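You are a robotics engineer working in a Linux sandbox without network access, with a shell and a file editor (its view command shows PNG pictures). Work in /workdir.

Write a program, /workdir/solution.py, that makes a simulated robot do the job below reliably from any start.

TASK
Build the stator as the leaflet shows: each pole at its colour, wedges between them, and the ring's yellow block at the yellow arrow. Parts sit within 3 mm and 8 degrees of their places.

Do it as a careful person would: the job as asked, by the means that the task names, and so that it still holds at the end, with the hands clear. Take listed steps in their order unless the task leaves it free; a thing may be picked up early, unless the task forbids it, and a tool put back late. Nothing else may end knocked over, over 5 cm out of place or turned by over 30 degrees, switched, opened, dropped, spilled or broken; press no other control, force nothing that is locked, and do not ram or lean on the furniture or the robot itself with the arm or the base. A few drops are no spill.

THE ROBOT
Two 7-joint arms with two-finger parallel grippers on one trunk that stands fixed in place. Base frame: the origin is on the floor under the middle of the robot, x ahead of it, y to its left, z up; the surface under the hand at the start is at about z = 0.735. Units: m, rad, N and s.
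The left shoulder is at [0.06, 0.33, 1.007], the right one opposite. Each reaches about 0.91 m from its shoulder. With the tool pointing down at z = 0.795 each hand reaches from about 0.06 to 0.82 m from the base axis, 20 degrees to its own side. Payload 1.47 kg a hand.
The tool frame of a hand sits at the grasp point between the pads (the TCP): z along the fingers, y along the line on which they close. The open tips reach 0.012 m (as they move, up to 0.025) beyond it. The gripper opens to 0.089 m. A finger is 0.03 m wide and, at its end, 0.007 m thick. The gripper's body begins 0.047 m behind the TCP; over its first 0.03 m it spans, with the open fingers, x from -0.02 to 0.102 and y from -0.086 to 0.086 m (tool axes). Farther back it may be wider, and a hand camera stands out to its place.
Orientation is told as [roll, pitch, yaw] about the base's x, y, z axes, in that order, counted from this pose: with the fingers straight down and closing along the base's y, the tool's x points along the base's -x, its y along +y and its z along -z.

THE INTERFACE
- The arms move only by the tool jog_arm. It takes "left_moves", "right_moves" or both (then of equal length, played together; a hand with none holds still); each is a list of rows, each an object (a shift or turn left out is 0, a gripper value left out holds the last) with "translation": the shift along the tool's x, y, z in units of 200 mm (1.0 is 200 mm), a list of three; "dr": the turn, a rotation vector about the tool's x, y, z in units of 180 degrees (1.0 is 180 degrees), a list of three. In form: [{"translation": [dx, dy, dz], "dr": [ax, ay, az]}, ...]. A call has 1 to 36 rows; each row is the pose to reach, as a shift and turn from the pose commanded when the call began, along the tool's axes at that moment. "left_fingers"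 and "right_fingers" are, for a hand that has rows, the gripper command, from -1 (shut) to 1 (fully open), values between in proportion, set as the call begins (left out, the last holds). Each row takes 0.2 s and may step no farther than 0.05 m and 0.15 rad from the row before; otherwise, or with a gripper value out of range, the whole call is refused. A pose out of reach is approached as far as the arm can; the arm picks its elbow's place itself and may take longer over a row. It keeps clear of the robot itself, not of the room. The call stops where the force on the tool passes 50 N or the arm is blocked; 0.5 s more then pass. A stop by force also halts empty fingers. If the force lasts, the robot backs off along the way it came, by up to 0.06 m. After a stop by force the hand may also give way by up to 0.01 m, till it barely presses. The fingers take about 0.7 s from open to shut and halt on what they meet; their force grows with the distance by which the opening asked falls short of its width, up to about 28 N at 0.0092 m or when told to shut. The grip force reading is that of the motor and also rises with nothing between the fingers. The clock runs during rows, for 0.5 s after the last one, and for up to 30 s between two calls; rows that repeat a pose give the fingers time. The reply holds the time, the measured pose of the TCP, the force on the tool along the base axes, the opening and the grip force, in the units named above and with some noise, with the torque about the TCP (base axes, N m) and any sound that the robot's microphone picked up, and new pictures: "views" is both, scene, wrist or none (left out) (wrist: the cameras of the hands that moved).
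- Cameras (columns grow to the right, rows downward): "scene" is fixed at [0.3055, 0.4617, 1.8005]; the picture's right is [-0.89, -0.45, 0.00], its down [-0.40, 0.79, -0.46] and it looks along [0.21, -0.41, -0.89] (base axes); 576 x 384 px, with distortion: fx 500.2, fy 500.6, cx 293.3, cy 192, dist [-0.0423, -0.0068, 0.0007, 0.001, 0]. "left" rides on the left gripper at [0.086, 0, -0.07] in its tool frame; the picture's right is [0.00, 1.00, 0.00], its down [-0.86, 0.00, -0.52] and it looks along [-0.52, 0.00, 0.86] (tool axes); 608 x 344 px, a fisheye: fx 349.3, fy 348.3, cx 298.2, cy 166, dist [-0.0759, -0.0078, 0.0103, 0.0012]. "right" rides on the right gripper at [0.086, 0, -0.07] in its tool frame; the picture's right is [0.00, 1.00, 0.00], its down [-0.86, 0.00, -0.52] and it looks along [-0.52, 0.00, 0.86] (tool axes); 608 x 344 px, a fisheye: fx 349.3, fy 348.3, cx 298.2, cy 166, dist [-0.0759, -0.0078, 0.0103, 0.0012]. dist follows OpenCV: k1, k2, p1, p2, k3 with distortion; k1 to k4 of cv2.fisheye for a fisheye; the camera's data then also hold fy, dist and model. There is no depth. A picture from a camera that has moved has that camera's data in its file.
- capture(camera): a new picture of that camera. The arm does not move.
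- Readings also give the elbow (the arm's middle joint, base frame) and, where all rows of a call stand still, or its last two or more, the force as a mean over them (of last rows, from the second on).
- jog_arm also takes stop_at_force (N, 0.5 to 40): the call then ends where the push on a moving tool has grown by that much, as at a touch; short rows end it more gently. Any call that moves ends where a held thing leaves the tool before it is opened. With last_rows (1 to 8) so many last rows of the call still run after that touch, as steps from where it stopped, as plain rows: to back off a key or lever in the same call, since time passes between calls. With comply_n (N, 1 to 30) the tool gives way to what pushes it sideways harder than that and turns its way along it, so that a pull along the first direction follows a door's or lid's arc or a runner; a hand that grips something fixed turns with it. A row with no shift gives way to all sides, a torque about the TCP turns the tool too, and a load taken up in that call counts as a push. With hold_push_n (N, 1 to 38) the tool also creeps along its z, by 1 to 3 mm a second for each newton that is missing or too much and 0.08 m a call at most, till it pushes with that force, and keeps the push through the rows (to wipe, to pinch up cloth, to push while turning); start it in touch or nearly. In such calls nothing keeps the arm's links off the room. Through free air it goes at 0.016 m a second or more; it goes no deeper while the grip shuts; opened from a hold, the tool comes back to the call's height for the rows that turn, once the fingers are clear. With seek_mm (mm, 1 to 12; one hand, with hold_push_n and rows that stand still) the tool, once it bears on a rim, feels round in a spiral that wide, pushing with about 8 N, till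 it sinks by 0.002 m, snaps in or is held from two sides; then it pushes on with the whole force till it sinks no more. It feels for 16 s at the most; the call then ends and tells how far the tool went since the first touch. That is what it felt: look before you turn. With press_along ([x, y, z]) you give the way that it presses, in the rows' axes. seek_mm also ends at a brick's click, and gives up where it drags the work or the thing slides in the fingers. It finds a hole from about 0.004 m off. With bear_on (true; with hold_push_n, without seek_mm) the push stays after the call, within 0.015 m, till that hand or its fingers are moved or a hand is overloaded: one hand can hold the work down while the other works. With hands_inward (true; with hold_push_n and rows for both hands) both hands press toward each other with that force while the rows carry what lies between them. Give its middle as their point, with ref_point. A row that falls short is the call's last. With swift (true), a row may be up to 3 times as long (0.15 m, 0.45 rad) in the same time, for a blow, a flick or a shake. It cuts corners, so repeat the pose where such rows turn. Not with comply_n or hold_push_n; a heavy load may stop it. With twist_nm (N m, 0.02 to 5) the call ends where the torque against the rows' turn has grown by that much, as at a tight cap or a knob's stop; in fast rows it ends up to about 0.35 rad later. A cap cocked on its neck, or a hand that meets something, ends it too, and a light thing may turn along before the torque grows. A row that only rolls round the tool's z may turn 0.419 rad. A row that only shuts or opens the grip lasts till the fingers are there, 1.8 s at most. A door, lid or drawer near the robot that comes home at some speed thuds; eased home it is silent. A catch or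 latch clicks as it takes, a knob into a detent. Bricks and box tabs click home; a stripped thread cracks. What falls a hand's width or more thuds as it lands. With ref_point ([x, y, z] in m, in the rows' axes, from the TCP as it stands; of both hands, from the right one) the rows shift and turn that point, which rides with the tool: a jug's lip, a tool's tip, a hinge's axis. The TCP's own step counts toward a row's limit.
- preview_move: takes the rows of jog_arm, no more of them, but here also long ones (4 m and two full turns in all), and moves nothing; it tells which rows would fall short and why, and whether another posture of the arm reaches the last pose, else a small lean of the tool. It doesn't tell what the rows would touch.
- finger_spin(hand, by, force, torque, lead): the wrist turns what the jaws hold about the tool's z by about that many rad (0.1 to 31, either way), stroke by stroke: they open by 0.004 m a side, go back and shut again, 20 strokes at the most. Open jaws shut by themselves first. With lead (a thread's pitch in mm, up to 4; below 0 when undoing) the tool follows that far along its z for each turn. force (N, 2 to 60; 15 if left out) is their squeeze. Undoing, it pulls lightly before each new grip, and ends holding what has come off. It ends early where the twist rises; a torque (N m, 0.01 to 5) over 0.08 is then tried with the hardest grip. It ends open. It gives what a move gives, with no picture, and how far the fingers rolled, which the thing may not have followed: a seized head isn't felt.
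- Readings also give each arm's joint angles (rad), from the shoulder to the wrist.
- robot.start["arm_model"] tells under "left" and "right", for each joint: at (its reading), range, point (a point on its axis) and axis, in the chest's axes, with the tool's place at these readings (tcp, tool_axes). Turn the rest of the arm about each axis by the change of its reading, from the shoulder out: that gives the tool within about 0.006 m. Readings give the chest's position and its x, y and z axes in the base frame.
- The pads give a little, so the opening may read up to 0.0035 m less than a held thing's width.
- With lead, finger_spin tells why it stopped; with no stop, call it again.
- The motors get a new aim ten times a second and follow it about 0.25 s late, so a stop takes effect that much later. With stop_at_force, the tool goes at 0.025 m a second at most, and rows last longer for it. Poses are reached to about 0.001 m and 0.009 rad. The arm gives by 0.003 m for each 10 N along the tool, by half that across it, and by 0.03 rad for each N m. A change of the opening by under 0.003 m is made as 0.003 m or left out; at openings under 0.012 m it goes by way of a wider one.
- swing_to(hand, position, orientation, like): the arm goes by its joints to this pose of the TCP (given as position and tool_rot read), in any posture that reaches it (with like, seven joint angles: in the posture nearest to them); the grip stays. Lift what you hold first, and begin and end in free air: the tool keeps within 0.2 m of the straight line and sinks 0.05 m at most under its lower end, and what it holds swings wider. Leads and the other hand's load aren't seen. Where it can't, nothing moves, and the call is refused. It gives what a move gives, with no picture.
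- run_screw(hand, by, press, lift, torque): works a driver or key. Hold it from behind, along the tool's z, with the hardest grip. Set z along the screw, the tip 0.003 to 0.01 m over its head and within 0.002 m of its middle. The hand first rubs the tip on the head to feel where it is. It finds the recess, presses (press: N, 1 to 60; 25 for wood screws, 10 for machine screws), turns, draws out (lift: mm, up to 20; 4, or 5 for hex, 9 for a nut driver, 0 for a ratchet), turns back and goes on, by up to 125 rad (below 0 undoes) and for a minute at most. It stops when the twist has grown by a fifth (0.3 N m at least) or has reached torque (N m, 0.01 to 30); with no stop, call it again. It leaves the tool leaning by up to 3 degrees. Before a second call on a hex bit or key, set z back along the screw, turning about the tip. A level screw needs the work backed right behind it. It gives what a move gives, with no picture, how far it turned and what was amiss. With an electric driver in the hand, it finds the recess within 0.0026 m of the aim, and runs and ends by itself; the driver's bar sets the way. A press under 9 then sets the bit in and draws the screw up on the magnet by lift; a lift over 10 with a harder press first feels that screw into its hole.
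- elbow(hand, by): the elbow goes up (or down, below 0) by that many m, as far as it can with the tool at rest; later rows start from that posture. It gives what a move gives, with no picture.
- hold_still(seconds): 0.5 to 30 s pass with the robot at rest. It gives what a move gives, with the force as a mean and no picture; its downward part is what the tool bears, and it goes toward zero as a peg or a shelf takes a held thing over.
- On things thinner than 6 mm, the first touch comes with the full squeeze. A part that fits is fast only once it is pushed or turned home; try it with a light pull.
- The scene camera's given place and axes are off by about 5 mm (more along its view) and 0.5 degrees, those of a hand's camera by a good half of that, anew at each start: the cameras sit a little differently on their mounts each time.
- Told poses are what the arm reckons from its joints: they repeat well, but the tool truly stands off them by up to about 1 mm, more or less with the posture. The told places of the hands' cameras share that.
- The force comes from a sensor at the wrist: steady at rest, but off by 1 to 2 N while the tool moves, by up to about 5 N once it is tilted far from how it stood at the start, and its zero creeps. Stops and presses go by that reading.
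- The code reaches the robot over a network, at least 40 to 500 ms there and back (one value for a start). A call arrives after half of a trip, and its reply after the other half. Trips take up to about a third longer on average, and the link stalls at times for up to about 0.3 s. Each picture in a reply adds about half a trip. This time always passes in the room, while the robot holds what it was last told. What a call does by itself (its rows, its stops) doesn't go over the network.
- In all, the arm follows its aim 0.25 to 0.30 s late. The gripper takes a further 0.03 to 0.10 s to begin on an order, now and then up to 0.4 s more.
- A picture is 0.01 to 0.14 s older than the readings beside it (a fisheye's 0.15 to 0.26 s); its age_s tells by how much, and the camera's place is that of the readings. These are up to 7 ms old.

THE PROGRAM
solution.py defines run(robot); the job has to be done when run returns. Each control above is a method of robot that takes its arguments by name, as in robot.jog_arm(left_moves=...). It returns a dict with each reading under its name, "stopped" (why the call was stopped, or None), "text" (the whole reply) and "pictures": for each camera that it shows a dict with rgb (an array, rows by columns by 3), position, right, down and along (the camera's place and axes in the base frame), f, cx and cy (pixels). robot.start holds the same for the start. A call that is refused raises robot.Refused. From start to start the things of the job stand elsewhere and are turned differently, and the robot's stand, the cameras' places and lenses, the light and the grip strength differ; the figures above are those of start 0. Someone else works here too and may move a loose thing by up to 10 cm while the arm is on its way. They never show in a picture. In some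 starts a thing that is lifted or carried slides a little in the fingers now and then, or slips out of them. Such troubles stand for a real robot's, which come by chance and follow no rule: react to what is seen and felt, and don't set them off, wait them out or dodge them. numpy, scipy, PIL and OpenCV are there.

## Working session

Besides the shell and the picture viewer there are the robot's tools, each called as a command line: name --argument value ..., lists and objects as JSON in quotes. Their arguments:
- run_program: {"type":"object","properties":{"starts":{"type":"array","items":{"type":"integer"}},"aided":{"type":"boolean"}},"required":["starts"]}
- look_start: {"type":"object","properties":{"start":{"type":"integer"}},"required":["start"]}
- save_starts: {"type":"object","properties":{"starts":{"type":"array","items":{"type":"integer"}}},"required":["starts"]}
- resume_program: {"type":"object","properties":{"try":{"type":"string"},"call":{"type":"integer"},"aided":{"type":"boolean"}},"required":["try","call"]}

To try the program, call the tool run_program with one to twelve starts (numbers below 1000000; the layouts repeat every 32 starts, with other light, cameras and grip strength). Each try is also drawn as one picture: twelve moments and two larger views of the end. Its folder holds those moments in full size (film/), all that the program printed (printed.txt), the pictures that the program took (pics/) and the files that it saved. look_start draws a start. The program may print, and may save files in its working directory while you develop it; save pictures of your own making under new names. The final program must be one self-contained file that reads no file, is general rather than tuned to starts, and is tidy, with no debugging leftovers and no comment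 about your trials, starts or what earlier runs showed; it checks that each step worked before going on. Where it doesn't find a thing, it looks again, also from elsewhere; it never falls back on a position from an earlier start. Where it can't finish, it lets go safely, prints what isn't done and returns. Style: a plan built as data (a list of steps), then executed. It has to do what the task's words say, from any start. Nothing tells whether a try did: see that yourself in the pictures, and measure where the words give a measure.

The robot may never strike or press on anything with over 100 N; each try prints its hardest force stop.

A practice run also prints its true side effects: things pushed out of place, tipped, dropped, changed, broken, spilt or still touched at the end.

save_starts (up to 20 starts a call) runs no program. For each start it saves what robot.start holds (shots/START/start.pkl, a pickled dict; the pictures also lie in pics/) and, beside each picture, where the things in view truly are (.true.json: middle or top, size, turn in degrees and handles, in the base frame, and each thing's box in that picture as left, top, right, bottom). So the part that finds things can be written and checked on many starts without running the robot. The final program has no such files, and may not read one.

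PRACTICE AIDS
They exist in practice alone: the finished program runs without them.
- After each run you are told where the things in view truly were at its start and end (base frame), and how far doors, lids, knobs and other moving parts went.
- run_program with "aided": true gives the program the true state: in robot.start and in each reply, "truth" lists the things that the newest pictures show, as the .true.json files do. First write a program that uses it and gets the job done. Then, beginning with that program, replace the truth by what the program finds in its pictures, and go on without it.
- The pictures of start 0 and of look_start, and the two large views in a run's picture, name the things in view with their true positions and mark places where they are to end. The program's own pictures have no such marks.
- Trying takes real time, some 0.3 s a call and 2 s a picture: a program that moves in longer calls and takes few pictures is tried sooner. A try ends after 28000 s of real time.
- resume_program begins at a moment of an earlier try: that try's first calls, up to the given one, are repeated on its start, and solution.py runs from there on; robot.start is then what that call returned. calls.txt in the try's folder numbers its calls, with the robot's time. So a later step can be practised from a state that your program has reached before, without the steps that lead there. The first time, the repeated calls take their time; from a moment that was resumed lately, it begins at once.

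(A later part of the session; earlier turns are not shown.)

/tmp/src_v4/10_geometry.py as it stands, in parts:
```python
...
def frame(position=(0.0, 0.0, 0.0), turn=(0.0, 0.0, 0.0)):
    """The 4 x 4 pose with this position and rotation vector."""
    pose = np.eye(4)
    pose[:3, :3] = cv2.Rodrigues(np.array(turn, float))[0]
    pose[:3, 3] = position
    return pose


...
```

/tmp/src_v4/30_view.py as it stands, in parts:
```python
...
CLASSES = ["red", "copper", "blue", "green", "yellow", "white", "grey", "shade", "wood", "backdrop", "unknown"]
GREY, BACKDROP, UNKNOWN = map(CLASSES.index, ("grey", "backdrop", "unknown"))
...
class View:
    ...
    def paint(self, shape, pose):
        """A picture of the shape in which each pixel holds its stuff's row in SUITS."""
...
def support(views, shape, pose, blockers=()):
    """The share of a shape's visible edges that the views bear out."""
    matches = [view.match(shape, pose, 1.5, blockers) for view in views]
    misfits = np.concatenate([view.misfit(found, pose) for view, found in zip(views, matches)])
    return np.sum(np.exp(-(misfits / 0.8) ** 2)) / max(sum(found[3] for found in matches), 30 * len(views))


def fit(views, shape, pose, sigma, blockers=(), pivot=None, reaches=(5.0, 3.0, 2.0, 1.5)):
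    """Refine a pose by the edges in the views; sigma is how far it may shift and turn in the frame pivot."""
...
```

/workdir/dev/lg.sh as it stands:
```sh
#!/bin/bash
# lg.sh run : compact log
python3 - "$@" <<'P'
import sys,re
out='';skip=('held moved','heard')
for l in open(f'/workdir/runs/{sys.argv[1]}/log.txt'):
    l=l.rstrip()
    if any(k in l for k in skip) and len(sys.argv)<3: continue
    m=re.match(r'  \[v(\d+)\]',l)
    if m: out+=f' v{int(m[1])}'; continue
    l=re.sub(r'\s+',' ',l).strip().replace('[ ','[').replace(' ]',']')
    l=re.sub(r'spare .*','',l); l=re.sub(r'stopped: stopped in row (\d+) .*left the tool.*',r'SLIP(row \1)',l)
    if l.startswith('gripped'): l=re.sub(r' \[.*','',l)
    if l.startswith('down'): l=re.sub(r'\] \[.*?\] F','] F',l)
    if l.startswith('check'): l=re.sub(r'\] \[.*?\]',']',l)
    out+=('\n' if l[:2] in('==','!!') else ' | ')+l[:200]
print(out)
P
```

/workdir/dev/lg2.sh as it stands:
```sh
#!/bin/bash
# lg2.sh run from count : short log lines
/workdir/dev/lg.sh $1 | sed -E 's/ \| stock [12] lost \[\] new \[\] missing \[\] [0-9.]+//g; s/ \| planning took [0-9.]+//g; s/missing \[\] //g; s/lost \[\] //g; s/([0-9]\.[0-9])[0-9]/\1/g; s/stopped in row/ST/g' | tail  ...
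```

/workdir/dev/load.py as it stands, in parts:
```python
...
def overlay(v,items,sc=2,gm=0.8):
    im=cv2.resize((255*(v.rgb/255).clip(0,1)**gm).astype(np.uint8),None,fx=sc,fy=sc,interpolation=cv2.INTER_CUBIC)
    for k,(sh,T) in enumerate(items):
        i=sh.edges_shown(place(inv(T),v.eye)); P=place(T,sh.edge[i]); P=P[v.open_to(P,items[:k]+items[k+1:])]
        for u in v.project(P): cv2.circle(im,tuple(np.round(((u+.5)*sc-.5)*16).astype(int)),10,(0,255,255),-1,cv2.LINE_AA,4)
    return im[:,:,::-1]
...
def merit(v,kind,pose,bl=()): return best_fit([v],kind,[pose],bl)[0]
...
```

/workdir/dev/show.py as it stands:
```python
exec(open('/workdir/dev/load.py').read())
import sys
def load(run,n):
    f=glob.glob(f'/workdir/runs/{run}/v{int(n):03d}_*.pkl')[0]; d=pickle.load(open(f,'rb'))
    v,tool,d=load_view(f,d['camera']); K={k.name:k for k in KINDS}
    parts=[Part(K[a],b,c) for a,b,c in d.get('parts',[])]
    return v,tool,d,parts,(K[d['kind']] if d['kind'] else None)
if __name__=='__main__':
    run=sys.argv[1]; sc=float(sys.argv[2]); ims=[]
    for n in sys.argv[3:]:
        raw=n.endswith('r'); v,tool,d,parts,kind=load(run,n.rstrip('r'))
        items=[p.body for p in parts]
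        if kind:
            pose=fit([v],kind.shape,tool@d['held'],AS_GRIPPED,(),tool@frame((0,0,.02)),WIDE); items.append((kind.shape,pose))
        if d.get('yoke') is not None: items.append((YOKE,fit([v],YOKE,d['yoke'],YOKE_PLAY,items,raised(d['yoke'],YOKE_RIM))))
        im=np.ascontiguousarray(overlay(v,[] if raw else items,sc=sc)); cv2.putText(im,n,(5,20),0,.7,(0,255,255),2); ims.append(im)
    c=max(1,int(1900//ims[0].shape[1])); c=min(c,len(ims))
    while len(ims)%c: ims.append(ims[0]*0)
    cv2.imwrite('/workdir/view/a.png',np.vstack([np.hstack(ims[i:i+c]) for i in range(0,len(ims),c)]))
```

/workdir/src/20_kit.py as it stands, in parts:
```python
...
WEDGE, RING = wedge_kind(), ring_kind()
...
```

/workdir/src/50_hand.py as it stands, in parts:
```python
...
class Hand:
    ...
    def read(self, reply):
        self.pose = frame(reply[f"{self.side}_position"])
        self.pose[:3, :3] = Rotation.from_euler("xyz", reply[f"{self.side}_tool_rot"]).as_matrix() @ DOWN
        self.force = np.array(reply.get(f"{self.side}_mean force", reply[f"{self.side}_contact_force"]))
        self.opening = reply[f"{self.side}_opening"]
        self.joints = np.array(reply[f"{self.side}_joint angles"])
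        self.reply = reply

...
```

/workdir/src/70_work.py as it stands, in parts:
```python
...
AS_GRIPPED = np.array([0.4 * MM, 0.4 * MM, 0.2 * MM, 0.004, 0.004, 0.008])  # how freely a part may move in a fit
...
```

run_program --starts '[232,235,238,241,244,247]'

```text
start 232: the program ran to its end; ended at 834 s after 291 calls; force stops 0; side effects: none; picture: runs/021_start232/film.png
truly, at the start (base frame, m): red wound pole middle [0.534, 0.177, 0.784], turned -5.0 degrees; green slot wedge middle [0.487, -0.15, 0.78], turned -90.0 degrees; white wound pole middle [0.607, 0.241, 0.784], turned 0.0 degrees; green slot wedge middle [0.487, -0.212, 0.78], turned -90.0 degrees; blue wound pole middle [0.516, 0.24, 0.784], turned 90.0 degrees; green slot wedge middle [0.487, -0.274, 0.78], turned -90.0 degrees; red wound pole middle [0.698, 0.165, 0.784], turned -90.0 degrees; green slot wedge middle [0.552, -0.15, 0.78], turned -90.0 degrees; white wound pole middle [0.681, 0.224, 0.784], turned 46.0 degrees; green slot wedge middle [0.552, -0.212, 0.78], turned -90.0 degrees; blue wound pole middle [0.606, 0.165, 0.784], turned 90.0 degrees; green slot wedge middle [0.552, -0.274, 0.78], turned -90.0 degrees; connection ring middle [0.672, -0.215, 0.767], turned -90.0 degrees; stator yoke middle [0.602, 0.0, 0.775], turned -90.0 degrees; stator kit board middle [0.602, 0.0, 0.757], turned -90.0 degrees
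truly, at the end (base frame, m): red wound pole middle [0.644, 0.025, 0.796], turned -60.0 degrees; green slot wedge middle [0.577, -0.043, 0.792], turned 150.0 degrees; white wound pole middle [0.602, -0.048, 0.796], turned -180.0 degrees; green slot wedge middle [0.652, 0.0, 0.792], turned -90.0 degrees; blue wound pole middle [0.644, -0.024, 0.796], turned -120.0 degrees; green slot wedge middle [0.614, 0.006, 0.792], turned -51.0 degrees; red wound pole middle [0.56, -0.025, 0.796], turned 120.0 degrees; green slot wedge middle [0.553, 0.0, 0.792], turned 92.0 degrees; white wound pole middle [0.602, 0.049, 0.796], turned 0.0 degrees; green slot wedge middle [0.552, -0.212, 0.78], turned -90.0 degrees; blue wound pole middle [0.56, 0.024, 0.796], turned 60.0 degrees; green slot wedge middle [0.552, -0.274, 0.78], turned -90.0 degrees; connection ring middle [0.672, -0.215, 0.767], turned -90.0 degrees
seat wedge 1: the wedge slipped out of the fingers
seat wedge 1: the fingers met something on their way to the wedge
seat wedge 3: the wedge slipped out of the fingers
seat wedge 4: the wedge slipped out of the fingers
seat wedge 4: no wedge is to be seen and reached
seat wedge 4: no wedge is to be seen and reached
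seat wedge 4: no wedge is to be seen and reached
seat wedge 4: no wedge is to be seen and reached
Not done: seat wedge 4, seat wedge 5, seat wedge 6, seat ring 1

start 235: the program ran to its end; ended at 864 s after 404 calls; force stops 0; side effects: none; picture: runs/021_start235/film.png
truly, at the start (base frame, m): red wound pole middle [0.568, 0.265, 0.784], turned -90.0 degrees; green slot wedge middle [0.537, -0.05, 0.78], turned -90.0 degrees; white wound pole middle [0.657, 0.341, 0.784], turned 0.0 degrees; green slot wedge middle [0.537, -0.112, 0.78], turned -90.0 degrees; blue wound pole middle [0.566, 0.34, 0.784], turned 90.0 degrees; green slot wedge middle [0.537, -0.174, 0.78], turned -90.0 degrees; red wound pole middle [0.748, 0.265, 0.784], turned -90.0 degrees; green slot wedge middle [0.602, -0.05, 0.78], turned -90.0 degrees; white wound pole middle [0.767, 0.351, 0.784], turned -155.0 degrees; green slot wedge middle [0.602, -0.112, 0.78], turned -90.0 degrees; blue wound pole middle [0.656, 0.265, 0.784], turned 90.0 degrees; green slot wedge middle [0.602, -0.174, 0.78], turned -90.0 degrees; connection ring middle [0.722, -0.115, 0.767], turned -90.0 degrees; stator yoke middle [0.652, 0.1, 0.775], turned -90.0 degrees; stator kit board middle [0.652, 0.1, 0.757], turned -90.0 degrees
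truly, at the end (base frame, m): red wound pole middle [0.611, 0.076, 0.796], turned 120.0 degrees; green slot wedge middle [0.627, 0.057, 0.792], turned 150.0 degrees; white wound pole middle [0.652, 0.148, 0.796], turned 0.0 degrees; green slot wedge middle [0.602, 0.1, 0.792], turned 90.0 degrees; blue wound pole middle [0.694, 0.076, 0.796], turned -120.0 degrees; green slot wedge middle [0.627, 0.143, 0.792], turned 30.0 degrees; red wound pole middle [0.694, 0.124, 0.796], turned -60.0 degrees; green slot wedge middle [0.677, 0.057, 0.792], turned -150.0 degrees; white wound pole middle [0.652, 0.052, 0.796], turned 180.0 degrees; green slot wedge middle [0.702, 0.1, 0.792], turned -91.0 degrees; blue wound pole middle [0.61, 0.125, 0.796], turned 60.0 degrees; green slot wedge middle [0.677, 0.143, 0.792], turned -30.0 degrees; connection ring middle [0.653, 0.099, 0.835], turned -90.0 degrees
seat white pole 2: the white pole slipped out of the fingers
seat wedge 1: the wedge slipped out of the fingers
seat wedge 2: the wedge slipped out of the fingers
seat wedge 2: the wedge doesn't sit in the fingers as it should
seat wedge 3: the wedge slipped out of the fingers
seat wedge 4: the wedge slipped out of the fingers
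seat wedge 6: the wedge slipped out of the fingers
The stator is built.

start 238: the program ran to its end; ended at 488 s after 198 calls; force stops 0; side effects: none; picture: runs/021_start238/film.png
truly, at the start (base frame, m): red wound pole middle [0.526, 0.181, 0.784], turned 92.0 degrees; green slot wedge middle [0.487, -0.15, 0.78], turned -90.0 degrees; white wound pole middle [0.607, 0.242, 0.784], turned 0.0 degrees; green slot wedge middle [0.487, -0.212, 0.78], turned -90.0 degrees; blue wound pole middle [0.515, 0.24, 0.784], turned 90.0 degrees; green slot wedge middle [0.487, -0.274, 0.78], turned -90.0 degrees; red wound pole middle [0.698, 0.165, 0.784], turned -90.0 degrees; green slot wedge middle [0.552, -0.15, 0.78], turned -90.0 degrees; white wound pole middle [0.715, 0.236, 0.784], turned 40.0 degrees; green slot wedge middle [0.552, -0.212, 0.78], turned -90.0 degrees; blue wound pole middle [0.614, 0.176, 0.784], turned 163.0 degrees; green slot wedge middle [0.552, -0.274, 0.78], turned -90.0 degrees; connection ring middle [0.672, -0.215, 0.767], turned -90.0 degrees; stator yoke middle [0.602, 0.0, 0.775], turned -90.0 degrees; stator kit board middle [0.602, 0.0, 0.757], turned -90.0 degrees
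truly, at the end (base frame, m): red wound pole middle [0.561, -0.024, 0.796], turned 120.0 degrees; green slot wedge middle [0.612, -0.007, 0.79], turned 24.0 degrees; white wound pole middle [0.602, -0.048, 0.796], turned 180.0 degrees; green slot wedge middle [0.487, -0.212, 0.78], turned -90.0 degrees; blue wound pole middle [0.56, 0.025, 0.796], turned 60.0 degrees; green slot wedge middle [0.487, -0.274, 0.78], turned -90.0 degrees; red wound pole middle [0.644, 0.025, 0.796], turned -60.0 degrees; green slot wedge middle [0.552, -0.15, 0.78], turned -90.0 degrees; white wound pole middle [0.602, 0.049, 0.796], turned 0.0 degrees; green slot wedge middle [0.552, -0.212, 0.78], turned -90.0 degrees; blue wound pole middle [0.644, -0.024, 0.796], turned -120.0 degrees; green slot wedge middle [0.552, -0.274, 0.78], turned -90.0 degrees; connection ring middle [0.672, -0.215, 0.767], turned -90.0 degrees
seat wedge 1: the wedge slipped out of the fingers
seat wedge 1: the fingers met something on their way to the wedge
seat wedge 1: the fingers met something on their way to the wedge
seat wedge 1: the fingers met something on their way to the wedge
seat wedge 1: the fingers met something on their way to the wedge
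Not done: seat wedge 1, seat wedge 2, seat wedge 3, seat wedge 4, seat wedge 5, seat wedge 6, seat ring 1

start 241: the program ran to its end; ended at 1275 s after 505 calls; force stops 0; side effects: none; picture: runs/021_start241/film.png
truly, at the start (base frame, m): red wound pole middle [0.518, 0.165, 0.784], turned -90.0 degrees; green slot wedge middle [0.487, -0.15, 0.78], turned -90.0 degrees; white wound pole middle [0.607, 0.242, 0.784], turned 0.0 degrees; green slot wedge middle [0.487, -0.212, 0.78], turned -90.0 degrees; blue wound pole middle [0.514, 0.219, 0.784], turned -145.0 degrees; green slot wedge middle [0.487, -0.274, 0.78], turned -90.0 degrees; red wound pole middle [0.705, 0.148, 0.784], turned 162.0 degrees; green slot wedge middle [0.552, -0.15, 0.78], turned -90.0 degrees; white wound pole middle [0.697, 0.242, 0.784], turned 0.0 degrees; green slot wedge middle [0.552, -0.212, 0.78], turned -90.0 degrees; blue wound pole middle [0.605, 0.165, 0.784], turned 90.0 degrees; green slot wedge middle [0.552, -0.274, 0.78], turned -90.0 degrees; connection ring middle [0.672, -0.215, 0.767], turned -90.0 degrees; stator yoke middle [0.602, 0.0, 0.775], turned -90.0 degrees; stator kit board middle [0.602, 0.0, 0.757], turned -90.0 degrees
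truly, at the end (base frame, m): red wound pole middle [0.644, 0.025, 0.796], turned -60.0 degrees; green slot wedge middle [0.553, 0.0, 0.792], turned 90.0 degrees; white wound pole middle [0.602, 0.049, 0.796], turned 0.0 degrees; green slot wedge middle [0.595, -0.015, 0.792], turned 157.0 degrees; blue wound pole middle [0.644, -0.024, 0.796], turned -120.0 degrees; green slot wedge middle [0.577, -0.043, 0.792], turned 150.0 degrees; red wound pole middle [0.56, -0.024, 0.796], turned 120.0 degrees; green slot wedge middle [0.627, -0.043, 0.792], turned -150.0 degrees; white wound pole middle [0.602, -0.048, 0.796], turned 180.0 degrees; green slot wedge middle [0.577, 0.044, 0.792], turned 31.0 degrees; blue wound pole middle [0.56, 0.025, 0.796], turned 60.0 degrees; green slot wedge middle [0.652, 0.0, 0.792], turned -91.0 degrees; connection ring middle [0.672, -0.215, 0.767], turned -90.0 degrees
seat wedge 2: the wedge slipped out of the fingers
seat wedge 2: no wedge is to be seen and reached
seat wedge 2: no wedge is to be seen and reached
seat wedge 2: the wedge slipped out of the fingers
seat wedge 3: the wedge slipped out of the fingers
seat wedge 3: no wedge is to be seen and reached
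seat wedge 4: the wedge slipped out of the fingers
seat wedge 5: the wedge slipped out of the fingers
seat wedge 5: no wedge is to be seen and reached
seat wedge 5: no wedge is to be seen and reached
seat wedge 6: the wedge slipped out of the fingers
seat wedge 6: the wedge doesn't sit in the fingers as it should
seat wedge 6: the wedge doesn't sit in the fingers as it should
seat wedge 6: the wedge doesn't sit in the fingers as it should
seat wedge 6: the wedge doesn't sit in the fingers as it should
Not done: seat wedge 6, seat ring 1

start 244: the program ran to its end; ended at 621 s after 216 calls; force stops 0; side effects: none; picture: runs/021_start244/film.png
truly, at the start (base frame, m): red wound pole middle [0.584, 0.148, 0.784], turned 26.0 degrees; green slot wedge middle [0.537, -0.15, 0.78], turned -90.0 degrees; white wound pole middle [0.657, 0.242, 0.784], turned 0.0 degrees; green slot wedge middle [0.537, -0.212, 0.78], turned -90.0 degrees; blue wound pole middle [0.565, 0.24, 0.784], turned 90.0 degrees; green slot wedge middle [0.537, -0.274, 0.78], turned -90.0 degrees; red wound pole middle [0.731, 0.16, 0.784], turned -150.0 degrees; green slot wedge middle [0.602, -0.15, 0.78], turned -90.0 degrees; white wound pole middle [0.747, 0.242, 0.784], turned 0.0 degrees; green slot wedge middle [0.602, -0.212, 0.78], turned -90.0 degrees; blue wound pole middle [0.655, 0.165, 0.784], turned 90.0 degrees; green slot wedge middle [0.602, -0.274, 0.78], turned -90.0 degrees; connection ring middle [0.722, -0.215, 0.767], turned -90.0 degrees
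truly, at the end (base frame, m): red wound pole middle [0.61, -0.024, 0.796], turned 120.0 degrees; green slot wedge middle [0.657, 0.014, 0.789], turned 133.0 degrees; white wound pole middle [0.652, -0.048, 0.796], turned -180.0 degrees; green slot wedge middle [0.537, -0.212, 0.78], turned -90.0 degrees; blue wound pole middle [0.694, -0.024, 0.796], turned -120.0 degrees; green slot wedge middle [0.537, -0.274, 0.78], turned -90.0 degrees; red wound pole middle [0.694, 0.025, 0.796], turned -60.0 degrees; green slot wedge middle [0.602, -0.15, 0.78], turned -90.0 degrees; white wound pole middle [0.652, 0.049, 0.796], turned 0.0 degrees; green slot wedge middle [0.602, -0.212, 0.78], turned -90.0 degrees; blue wound pole middle [0.61, 0.024, 0.796], turned 60.0 degrees; green slot wedge middle [0.602, -0.274, 0.78], turned -90.0 degrees; connection ring middle [0.722, -0.215, 0.767], turned -90.0 degrees
seat wedge 1: the wedge slipped out of the fingers
seat wedge 1: the fingers met something on their way to the wedge
seat wedge 1: the fingers met something on their way to the wedge
seat wedge 1: the fingers met something on their way to the wedge
seat wedge 1: the fingers met something on their way to the wedge
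Not done: seat wedge 1, seat wedge 2, seat wedge 3, seat wedge 4, seat wedge 5, seat wedge 6, seat ring 1

start 247: the program ran to its end; ended at 943 s after 292 calls; force stops 0; side effects: none; picture: runs/021_start247/film.png
truly, at the start (base frame, m): red wound pole middle [0.568, 0.065, 0.784], turned -90.0 degrees; green slot wedge middle [0.537, -0.25, 0.78], turned -90.0 degrees; white wound pole middle [0.674, 0.134, 0.784], turned -73.0 degrees; green slot wedge middle [0.537, -0.312, 0.78], turned -90.0 degrees; blue wound pole middle [0.565, 0.14, 0.784], turned 90.0 degrees; green slot wedge middle [0.537, -0.374, 0.78], turned -90.0 degrees; red wound pole middle [0.748, 0.065, 0.784], turned -90.0 degrees; green slot wedge middle [0.602, -0.25, 0.78], turned -90.0 degrees; white wound pole middle [0.747, 0.142, 0.784], turned 0.0 degrees; green slot wedge middle [0.602, -0.312, 0.78], turned -90.0 degrees; blue wound pole middle [0.655, 0.065, 0.784], turned 90.0 degrees; green slot wedge middle [0.602, -0.374, 0.78], turned -90.0 degrees; connection ring middle [0.722, -0.315, 0.767], turned -90.0 degrees
truly, at the end (base frame, m): red wound pole middle [0.61, -0.124, 0.796], turned 120.0 degrees; green slot wedge middle [0.541, 0.111, 0.78], turned 90.0 degrees; white wound pole middle [0.652, -0.148, 0.796], turned 180.0 degrees; green slot wedge middle [0.627, -0.057, 0.792], turned 29.0 degrees; blue wound pole middle [0.694, -0.124, 0.796], turned -120.0 degrees; green slot wedge middle [0.537, -0.374, 0.78], turned -90.0 degrees; red wound pole middle [0.694, -0.075, 0.796], turned -60.0 degrees; green slot wedge middle [0.664, -0.109, 0.792], turned -145.0 degrees; white wound pole middle [0.652, -0.051, 0.796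], turned 0.0 degrees; green slot wedge middle [0.632, 0.2, 0.78], turned 84.0 degrees; blue wound pole middle [0.61, -0.076, 0.796], turned 60.0 degrees; green slot wedge middle [0.602, -0.1, 0.792], turned 90.0 degrees; connection ring middle [0.722, -0.315, 0.767], turned -90.0 degrees
seat wedge 1: the wedge slipped out of the fingers
seat wedge 2: the wedge slipped out of the fingers
seat wedge 3: the wedge slipped out of the fingers
seat wedge 3: no wedge is to be seen and reached
seat wedge 3: no wedge is to be seen and reached
seat wedge 3: no wedge is to be seen and reached
seat wedge 3: no wedge is to be seen and reached
Not done: seat wedge 3, seat wedge 4, seat wedge 5, seat wedge 6, seat ring 1
```

```bash
cd /workdir; for s in 232 238 244 247; do echo "=== $s"; dev/lg2.sh 021_start$s 1 400 330 | awk '/FORCED/{f=1} f' | grep -v "^== wedge .* [0-5] 0\.[0-9] .*check" | head -12; done
```

```text
=== 232
== wedge left 3 0.3 lean 0.1 [486.9 -150. 780.1] tilt 0.1 gripcost 0.0 gap 6.0 -> [552.7 0.2 775.6] 0 | gripped 16.1 15.6 | FORCED DROP
!! seat wedge 1: the wedge slipped out of the fingers [620.2 11.8 920.1] 250.8 v29 v30 | stock 2 new [('wedge', [620, 11, 792], 0)] 3.5 v31 v32 | sight 0.6
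== wedge left None 16.9 lean 8.1 [619.6 11.2 792.4] tilt 0.1 gripcost 3.8 gap 2.0 -> [535.9 212.7 747.7] 0
!! seat wedge 1: the fingers met something on their way to the wedge [610.3 9.2 840.5] 336.4 v33 v34 v35 v36 | sight 0.7
== wedge left None 17.1 lean 7.0 [619.8 11.3 792.4] tilt 0.1 gripcost 4.0 gap 2.0 -> [535.9 212.7 747.7] 0 | gripped 25.5 25.2 v37 | in hand 0.8 | set down [0.6 -0.7 -0.5] [-0.2 0.3 0.6] v38 | sight 0.7
== wedge left 3 0.6 lean 20.0 [551.7 -149.9 780.4] tilt 0.0 gripcost 0.1 gap 6.0 -> [552.7 0.2 775.6] 0 | gripped 16.1 15.6 | FORCED DROP
!! seat wedge 3: the wedge slipped out of the fingers [601. 0.8 922.6] 514.6 v45 v46 | stock 2 new [('wedge', [602, 1, 793], 0)] 1.5 v47 | sight 0.6
== wedge left 2 0.7 lean 30.0 [487. -274.6 780.] tilt 0.0 gripcost 0.2 gap 6.0 -> [577.3 42.9 775.6] 0 | gripped 16.1 15.6 | FORCED DROP
!! seat wedge 4: the wedge slipped out of the fingers [583.8 19.4 924.2] 568.9 v51 v52 | stock 2 new [('wedge', [620, 13, 798], 51)] 22.9
!! seat wedge 4: no wedge is to be seen and reached [531.9 6.1 922.] 578.7 v53 v54 | stock 2 new [('wedge', [614, 7, 797], 36)] missing ['wedge'] 12.2 v55 | stock 1 new [] missing ['wedge'] 0.0 v56 | stock 1 new [('wedge', [552, -273, 780], 0), ('wedge', [552, -212, 780], 0)] 0.7
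!! seat wedge 4: no wedge is to be seen and reached [535.6 -203. 973.2] 637.7 v57 v58 | stock 2 new [('wedge', [552, -273, 780], 0), ('wedge', [552, -212, 780], 0), ('wedge', [615, 8, 793], 23)] 7.9
!! seat wedge 4: no wedge is to be seen and reached [508.9 -255.1 910.7] 667.7 v59 v60 | stock 2 new [('wedge', [552, -274, 780], 0), ('wedge', [552, -212, 780], 0)] missing ['wedge'] 1.2 v61 | stock 1 new [] missing ['wedge'] 0.1 v62 | stock 1 new [] missing ['wedge'] 0.3 v63 v64 | stock 2 new [] missing ['wedge'] 14.5 v65 v66 
=== 238
== wedge left 3 0.3 lean 0.0 [487.5 -149.3 780.2] tilt 0.0 gripcost 0.0 gap 6.0 -> [553.5 -0.4 775.7] 0 | gripped 15.9 15.6 | FORCED DROP
!! seat wedge 1: the wedge slipped out of the fingers [584.4 11.5 920.3] 280.6 v31 v32 | stock 2 new [('wedge', [613, -7, 790], 33)] 36.7 v33 v34 | sight 0.7
== wedge right None 14.1 lean 3.2 [613.4 -8.3 790.8] tilt 32.9 gripcost 2.1 gap 2.0 -> [493.1 212.2 747.8] 0
!! seat wedge 1: the fingers met something on their way to the wedge [610. -6. 822.6] 336.9 v35 v36 v37 v38 | sight 0.6
== wedge right None 20.4 lean 1.9 [613.5 -8.4 790.8] tilt 32.8 gripcost 6.9 gap 3.5 -> [537.1 212.1 747.8] 0
!! seat wedge 1: the fingers met something on their way to the wedge [608.6 -6.1 822.3] 400.6 v39 v40 v41 v42 | sight 0.6
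== wedge right None 10.5 lean 7.7 [613.5 -8.3 790.9] tilt 32.3 gripcost 1.7 gap 3.5 -> [537.1 212.1 747.8] 0
!! seat wedge 1: the fingers met something on their way to the wedge [606.3 -5.7 822.4] 440.5 v43 v44 v45 v46 | sight 0.6
== wedge right None 12.5 lean 7.6 [613.4 -8.1 790.9] tilt 32.4 gripcost 1.7 gap 3.5 -> [537.1 212.1 747.8] 0
!! seat wedge 1: the fingers met something on their way to the wedge [606.2 -6. 822.] 478.9
=== 244
== wedge left 1 0.4 lean 20.0 [535.8 -150.3 779.6] tilt 0.0 gripcost 0.1 gap 6.0 -> [676.9 42.9 775.1] 0 | gripped 15.9 15.6 | FORCED DROP
!! seat wedge 1: the wedge slipped out of the fingers [652.1 5.2 923.5] 274.9 v35 v36 | stock 2 new [('wedge', [656, 13, 789], 36)] 32.7 v37 v38 | sight 0.7
== wedge left None 27.3 lean 5.3 [656.1 13. 789.] tilt 36.4 gripcost 7.9 gap 2.0 -> [542.4 297.8 747.2] 0
!! seat wedge 1: the fingers met something on their way to the wedge [654.1 6.9 819.3] 358.8 v39 v40 v41 v42 | sight 0.8
== wedge left None 29.1 lean 5.3 [656. 13.1 789.] tilt 36.4 gripcost 7.8 gap 2.0 -> [542.4 297.8 747.2] 0
!! seat wedge 1: the fingers met something on their way to the wedge [653.7 6.5 819.3] 445.6 v43 v44 v45 v46 | sight 0.7
== wedge left None 30.8 lean 5.3 [655.8 12.9 789.] tilt 36.5 gripcost 7.7 gap 2.0 -> [542.4 297.8 747.2] 0
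!! seat wedge 1: the fingers met something on their way to the wedge [653.8 6.6 819.5] 534.0 v47 v48 v49 v50 | sight 0.7
== wedge left None 33.3 lean 5.3 [655.9 13. 789.] tilt 36.5 gripcost 7.9 gap 2.0 -> [542.4 297.8 747.2] 0
!! seat wedge 1: the fingers met something on their way to the wedge [653.8 7.1 819.3] 614.8
=== 247
== wedge left 1 0.8 lean 30.1 [537.3 -250.2 779.9] tilt 0.1 gripcost 0.2 gap 6.0 -> [677.1 -56.8 775.5] 0 | gripped 15.7 15.6 | FORCED DROP
!! seat wedge 1: the wedge slipped out of the fingers [645.6 -107.4 923.5] 297.4 v33 v34 | stock 2 new [('wedge', [662, -115, 793], 26)] 17.4 v35 v36 | sight 0.4 | stock 2 lost ['wedge'] new [('wedge', [662, -115, 792], 27)] 38.8 v37 v38 | sight 0.7
== wedge right None 36.5 lean 2.1 [661.8 -115.3 791.9] tilt 26.6 gripcost 13.6 gap 2.0 -> [542.3 113. 747.6] 0 | gripped 24.9 24.9 v39 | in hand 0.7 | set down [0.1 -0.7 0.8] [-0.8 -0.2 0.9] v40 | sight 0.6
== wedge right 2 0.2 lean 0.0 [602.4 -311.9 779.6] tilt 0.0 gripcost 0.0 gap 6.0 -> [627.8 -56.8 775.5] 0 | gripped 15.9 15.6 | FORCED DROP
!! seat wedge 2: the wedge slipped out of the fingers [655.6 -112.7 920.4] 508.0 v44 v45 | stock 2 new [('wedge', [664, -92, 789], 32)] 21.2 v46 v47 | sight 0.7
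== wedge right None 21.3 lean 9.3 [663.8 -91.7 790.8] tilt 31.6 gripcost 6.0 gap 2.0 -> [630.3 198. 747.6] 0 | gripped 24.1 24.3 v48 | in hand 0.7 | set down [0.2 -0.3 3.1] [-0.1 -0.4 0.7] v49 | sight 0.7
== wedge right 5 0.6 lean 30.0 [601.9 -249.5 781.1] tilt 0.0 gripcost 0.2 gap 6.0 -> [677.2 -142.1 775.5] 0 | gripped 15.9 15.6 | FORCED DROP
!! seat wedge 3: the wedge slipped out of the fingers [628. -82.4 922.9] 676.5 v53 v54 | stock 2 new [('wedge', [664, -108, 793], 19)] 26.2
!! seat wedge 3: no wedge is to be seen and reached [607.9 -134.2 922.7] 685.8 v55 v56 | stock 2 new [('wedge', [542, 111, 779], 0), ('wedge', [665, -109, 792], 19)] missing ['wedge'] 12.1 v57 | stock 1 new [('wedge', [632, 200, 780], 0)] missing ['wedge'] 0.1 v58 | stock 1 new [('wedge', [538, -374, 780], 0)] 0.2 v59 v60 | sigh
!! seat wedge 3: no wedge is to be seen and reached [642.7 -159.1 911.5] 776.8 v61 v62 | stock 2 new [('wedge', [541, 111, 779], 0), ('wedge', [665, -108, 793], 19)] missing ['wedge'] 11.8 v63 | stock 1 new [('wedge', [632, 200, 780], 0)] missing ['wedge'] 0.1 v64 | stock 1 new [('wedge', [537, -374, 780], 0)] 0.2
!! seat wedge 3: no wedge is to be seen and reached [584.1 -292.2 972.8] 832.0 v65 v66 | stock 2 new [('wedge', [538, -374, 779], 0), ('wedge', [673, -113, 805], 56)] missing ['wedge'] 12.0 v67 | stock 1 new [('wedge', [542, 111, 780], 0), ('wedge', [632, 200, 780], 0)] 0.2 v68 v69 | sight 0.0 | stock 2 lost ['wedge'] new [('wed
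!! seat wedge 3: no wedge is to be seen and reached [650.4 -163.3 911.7] 908.8
```

```bash
cd /workdir; export OMP_NUM_THREADS=1; dev/lg2.sh 021_start241 1 400 330 | awk '/FORCED/{f=1} f' | grep -v "^== wedge .* [0-5] 0\.[0-9] .*check" | cut -c1-260; dev/lg2.sh 021_start235 1 400 330 | grep -B1 "doesn't sit"; sed -n '/^!!.*met/,+1p' runs/021_start238/log.txt | head -4; grep -n " 33[0-9]\.[0-9] s" runs/021_start238/calls.txt
```

```text
== wedge left 1 0.4 lean 20.0 [487.7 -212.6 779.8] tilt 0.1 gripcost 0.1 gap 6.0 -> [627.4 43. 775.6] 0 | gripped 16.1 15.6 | FORCED DROP
!! seat wedge 2: the wedge slipped out of the fingers [618.9 -6.6 922.5] 259.0 v34 v35 | stock 2 new [('wedge', [616, -3, 791], 32)] 45.3
!! seat wedge 2: no wedge is to be seen and reached [568.7 -20.2 922.] 267.2 v36 v37 | stock 2 new [('wedge', [552, -152, 778], 0), ('wedge', [622, -1, 784], 33)] missing ['wedge'] 57.2 v38 | stock 1 new [] missing ['wedge'] 0.1 v39 | stock 1 new [('wedge', [4
!! seat wedge 2: no wedge is to be seen and reached [537.9 -201. 978.7] 332.9 v40 v41 | stock 2 new [('wedge', [553, -273, 780], 0), ('wedge', [553, -212, 781], 0), ('wedge', [553, -150, 780], 0), ('wedge', [488, -273, 780], 0), ('wedge', [615, -2, 789], 35)] 
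== wedge right None 29.2 lean 9.5 [615.9 -2.1 790.9] tilt 32.7 gripcost 11.3 gap 3.5 -> [536.7 212.8 747.6] 0 | gripped 18.0 19.6 | SLIP(row 2)
!! seat wedge 2: the wedge slipped out of the fingers [524.4 189.6 895.2] 441.3 v44 v45 | stock 2 new [('wedge', [574, 197, 755], 90)] 5.5 v46 | sight 0.6
== wedge right 4 0.1 lean 0.0 [552.5 -273.6 780.4] tilt 0.0 gripcost 0.0 gap 6.0 -> [578.1 -42.4 775.6] 0 | gripped 16.1 15.6 | FORCED DROP
!! seat wedge 3: the wedge slipped out of the fingers [614. -5.5 919.6] 514.9 v50 v51 | stock 2 new [] missing ['wedge'] 23.7 v52 | stock 1 new [] missing ['wedge'] 0.1 v53 | stock 1 new [] missing ['wedge'] 0.5 v54 v55 | stock 2 new [('wedge', [602, 17, 769],
!! seat wedge 3: no wedge is to be seen and reached [590.1 -56.1 911.] 561.8 v56 v57 | stock 2 new [('wedge', [574, 197, 753], 90)] missing ['wedge'] 27.1 v58 | stock 1 new [] missing ['wedge'] 0.0 v59 | stock 1 new [('wedge', [488, -274, 780], 0), ('wedge', [
== wedge right None 31.5 lean 5.0 [601.2 15. 790.2] tilt 35.1 gripcost 11.0 gap 2.0 -> [492.6 297.8 747.6] 0 | gripped 25.2 25.5 v64 | in hand 0.7 | set down [0.1 0.3 -0.4] [-1.3 -0.9 0.] v65 | sight 0.7
== wedge right 5 0.2 lean 0.0 [552.3 -149.9 780.1] tilt 0.0 gripcost 0.0 gap 6.0 -> [627.4 -42.4 775.6] 0 | gripped 15.6 15.6 | FORCED DROP
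!! seat wedge 4: the wedge slipped out of the fingers [587.7 -1.1 920.1] 782.7 v69 v70 | stock 2 new [('wedge', [588, 1, 791], 0)] 0.9 v71 | sight 0.6
== wedge right 5 3.3 lean 20.2 [587.1 0.6 791.5] tilt 0.2 gripcost 0.1 gap 2.0 -> [627.4 -42.4 775.6] 0 | gripped 16.1 15.6 v72 | in hand 0.6 | down [0.3 -0. 16.4] F [0.9 -0.2 -0.2] False  v73 | check [0.1 0.2 1.7] 0.5 v74 | sight 0.5
== wedge right 1 0.8 lean 30.0 [492.6 298.3 779.6] tilt 0.2 gripcost 0.2 gap 6.0 -> [627.4 43. 775.6] 0 | gripped 16.1 15.6 | FORCED DROP
!! seat wedge 5: the wedge slipped out of the fingers [602.5 -18.3 922.6] 837.9 v75 v76 | stock 2 new [('wedge', [589, 8, 784], 45)] 16.7
!! seat wedge 5: no wedge is to be seen and reached [592. -72.6 921.8] 846.4 v77 v78 | stock 2 new [('wedge', [574, 196, 754], 90), ('wedge', [597, 9, 784], 50)] 17.0
!! seat wedge 5: no wedge is to be seen and reached [577.5 -125.9 911.1] 882.5 v79 v80 | stock 2 new [('wedge', [592, 3, 793], 43)] missing ['wedge'] 12.4 v81 | stock 1 new [] missing ['wedge'] 0.1 v82 | stock 1 new [] missing ['wedge'] 0.0 v83 v84 | stock 2 n
== wedge left None 13.2 lean 9.7 [591.3 2.7 792.5] tilt 42.9 gripcost 3.0 gap 3.5 -> [492.8 -212.2 747.6] 0 | gripped 16.1 20.0 v87 | in hand 0.3 | set down [-0.4 -0.7 3.3] [0.8 -0.8 -0.8] v88 | sight 0.1 | stock 1 lost ['wedge'] new [('wedge', [486, -216, 780
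== wedge right None 12.1 lean 49.9 [573.6 196.6 755.4] tilt 89.9 gripcost 1.7 gap 6.0 -> [536.7 212.8 747.6] 0 | gripped 27.6 27.8 v96 | in hand 0.6 | set down [0.4 -0.3 0.2] [-1.5 -0.9 -0.8] v97 | sight 0.6
== wedge right 1 0.6 lean 19.9 [537.2 213.3 780.3] tilt 0.1 gripcost 0.1 gap 6.0 -> [627.4 43. 775.6] 0 | gripped 16.1 15.6 | FORCED DROP
!! seat wedge 6: the wedge slipped out of the fingers [596.7 -14.4 922.7] 1128.2 v98 v99 | stock 2 new [('wedge', [596, -15, 792], 0)] 1.0 v100 | sight 0.5
== wedge right 1 10.1 lean 40.2 [595.7 -14.8 791.6] tilt 0.3 gripcost 3.4 gap 2.0 -> [627.4 43. 775.6] 0 | gripped 16.1 15.6 v101 | in hand 0.1
!! seat wedge 6: the wedge doesn't sit in the fingers as it should [621.5 46.2 927.] 1153.5 v102 v103 v104 | sight 0.6
== wedge left 1 10.0 lean 40.3 [594.5 -15.5 792.3] tilt 0.3 gripcost 3.4 gap 2.0 -> [627.4 43. 775.6] 0 | gripped 16.1 15.6 v105 | in hand 0.2
!! seat wedge 6: the wedge doesn't sit in the fingers as it should [621.1 46.6 927.] 1191.0 v106 v107 v108 | sight 0.6
== wedge left 1 12.0 lean 40.3 [594.7 -15.5 791.5] tilt 0.3 gripcost 3.4 gap 2.0 -> [627.4 43. 775.6] 0 | gripped 15.6 15.6 v109 | in hand 0.2
!! seat wedge 6: the wedge doesn't sit in the fingers as it should [621.6 46.4 927.8] 1225.3 v110 v111 v112 | sight 0.5
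== wedge right 1 9.4 lean 40.4 [595.4 -14.4 792.5] tilt 0.4 gripcost 3.4 gap 3.5 -> [627.4 43. 775.6] 0 | gripped 16.1 15.6 v113 | in hand 0.2
!! seat wedge 6: the wedge doesn't sit in the fingers as it should [620.3 46.9 926.8] 1260.8
== wedge left 4 1.3 lean 39.6 [656.9 111.9 791.7] tilt 0.4 gripcost 0.4 gap 3.5 -> [627.6 57.2 775.5] 0 | gripped 15.9 15.6 v38 | in hand 0.0
!! seat wedge 2: the wedge doesn't sit in the fingers as it should [621.6 60.2 923.1] 320.7 v39 v40 v41 | sight 0.7
!! seat wedge 1: the fingers met something on their way to the wedge [610.   -6.  822.6] 336.9
  [v035] t=347.8
!! seat wedge 1: the fingers met something on their way to the wedge [608.6  -6.1 822.3] 400.6
  [v039] t=410.2
141:141 332.1 s swing_to
142:142 333.5 s jog_arm
143:143 336.9 s jog_arm
144:144 338.4 s jog_arm
145:145 339.9 s jog_arm
```

```bash
cd /workdir; export OMP_NUM_THREADS=1; python3 - <<'P'
exec(open('/workdir/dev/show.py').read().split("if __name__")[0])
ims=[]
for run,n in (('021_start241',101),('021_start241',105),('021_start235',38)):
    v,tool,d,parts,kind=load(run,n)
    im=np.ascontiguousarray(overlay(v,[(kind.shape,tool@d['held'])],sc=2))[100:688,300:920]; ims.append(im)
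cv2.imwrite('/workdir/view/a.png',np.hstack(ims))
P
```

```text
(no output)
```

View /workdir/view/a.png

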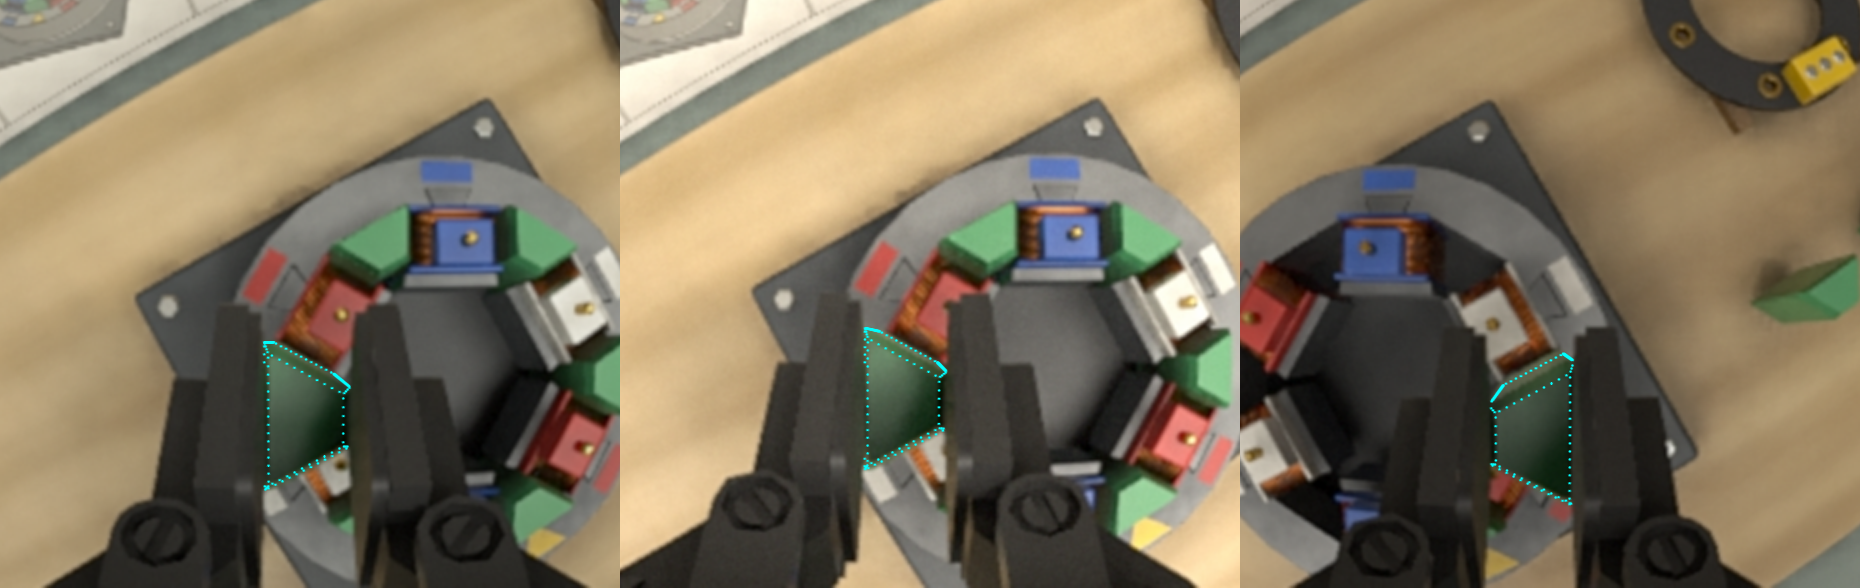

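```bash
cd /workdir; export OMP_NUM_THREADS=1; python3 - <<'P'
exec(open('/workdir/dev/show.py').read().split("if __name__")[0])
np.set_printoptions(precision=2,suppress=True,linewidth=200)
for run,n in (('021_start241',101),('021_start241',105),('021_start235',38),('021_start241',87),('020_start222',76)):
    v,tool,d,parts,kind=load(run,n); pose=tool@d['held']
    pose=fit([v],kind.shape,pose,AS_GRIPPED,(),tool@frame((0,0,.02)))
    m=(v.paint(kind.shape,pose)>0)&(v.classes!=UNKNOWN)
    L=np.log(v.rgb[m]+6)
    print(run,n,'support',round(support([v],kind.shape,pose),2),'merit',round(merit(v,kind,pose),2),{CLASSES[c]:int(k) for c,k in enumerate(np.bincount(v.classes[m])) if k>20},np.percentile(v.rgb[m],[10,50,90],axis=0).round().tolist(),np.percentile(L[:,0]-L[:,1],[10,50,90]),np.percentile(L[:,2]-L[:,1],[10,50,90]))
P
for k in "in hand" check "sight"; do echo $k; cat runs/01[345]_*/log.txt runs/02*/log.txt | grep "^  $k" | awk '{v=int($NF*10)/10; h[v]++} END{for(x in h) printf "%s:%d ", x, h[x]; print ""}' | tr ' ' '\n' | sort -n | tr '\n' ' '; echo; done
```

```text
021_start241 101 support 0.61 merit 0.16 {'green': 1181, 'grey': 1194} [[7.0, 19.0, 8.0], [39.0, 52.0, 37.0], [65.0, 84.0, 63.0]] [-0.62 -0.28 -0.19] [-0.57 -0.31 -0.24]
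021_start241 105 support 0.61 merit 0.26 {'green': 1171, 'grey': 983} [[14.0, 29.0, 14.0], [49.0, 63.0, 45.0], [82.0, 104.0, 74.0]] [-0.57 -0.26 -0.13] [-0.58 -0.33 -0.27]
021_start235 38 support 0.48 merit 0.0 {'green': 982, 'grey': 1342, 'shade': 34} [[8.0, 19.0, 8.0], [34.0, 45.0, 32.0], [54.0, 63.0, 49.0]] [-0.62 -0.24 -0.1 ] [-0.59 -0.3  -0.21]
021_start241 87 support 0.24 merit 0.16 {'green': 1802, 'grey': 796, 'shade': 112, 'wood': 223} [[91.0, 109.0, 67.0], [132.0, 182.0, 130.0], [141.0, 192.0, 137.0]] [-0.34 -0.31  0.1 ] [-0.44 -0.33 -0.31]
020_start222 76 support 0.62 merit 0.62 {'green': 1912, 'grey': 287} [[6.0, 11.0, 5.0], [35.0, 49.0, 34.0], [48.0, 69.0, 47.0]] [-0.44 -0.32 -0.12] [-0.51 -0.34 -0.28]
in hand
 0:2 0.1:2 0.2:3 0.3:3 0.4:9 0.5:47 0.6:213 0.7:299 0.8:61 
check
 0.2:1 0.3:1 0.4:2 0.5:48 0.6:300 0.7:157 0.8:5 
sight
 0:8 0.1:2 0.2:1 0.3:2 0.4:3 0.5:68 0.6:418 0.7:528 0.8:117 0.9:16 
```

```bash
cd /workdir; export OMP_NUM_THREADS=1; python3 - <<'P'
exec(open('/workdir/dev/show.py').read().split("if __name__")[0])
np.set_printoptions(precision=2,suppress=True,linewidth=200)
def chans(rgb):
    red, green, blue = np.moveaxis(np.log(rgb + 6.0), 2, 0)
    channels = np.array([red - green, blue - green, green]); wood = np.array([0.19, -0.33, 4.9])
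    board = np.all(abs(channels - wood[:, None, None]) < np.array([0.12, 0.16, 0.7])[:, None, None], axis=0)
    level = np.median(channels[:, board], axis=1) if board.mean() > 0.03 else wood
    return channels + (wood * (1, 1, 0) - level)[:, None, None]
rng=np.random.default_rng(0); fs=sorted(glob.glob('/workdir/runs/0[12][0135]_*/v*.pkl')); fs=[fs[i] for i in rng.choice(len(fs),400,replace=False)]
TH=[-0.3,-0.34,-0.38,-0.42]; inn=[];out=[]
for f in fs:
    run=f.split('/')[3]; v,tool,d,parts,kind=load(run,f.split('/')[4][1:4])
    if len(parts)+(kind is not None)<13: continue
    m=np.zeros(v.classes.shape,bool)
    for p in parts:
        if p.kind is WEDGE: m|=v.paint(*p.body)>0
    if kind is WEDGE: m|=v.paint(kind.shape,tool@d['held'])>0
    far=cv2.dilate(np.uint8(m),np.ones((15,15),np.uint8))==0
    w,c,l=chans(v.rgb); old=v.classes==CLASSES.index('green'); ok=v.classes!=UNKNOWN
    inn.append([(old&m).sum()]+[((w<-0.04)&(w+c<t)&~old&m&ok).sum() for t in TH]); out.append([(old&far).sum()]+[((w<-0.04)&(w+c<t)&~old&far&ok).sum() for t in TH])
inn,out=np.array(inn),np.array(out); print(len(inn)); print('inside mean',inn.mean(0)); print('outside pct',np.percentile(out,[50,90,99,100],axis=0))
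P
```

```text
255
inside mean [4036.11  124.53  106.93   90.7    74.98]
outside pct [[  35.     69.     43.     22.     12.  ]
 [ 520.8   319.    227.    149.2    74.  ]
 [1385.66  572.8   437.46  347.98  207.42]
 [2930.    683.    585.    512.    441.  ]]
```

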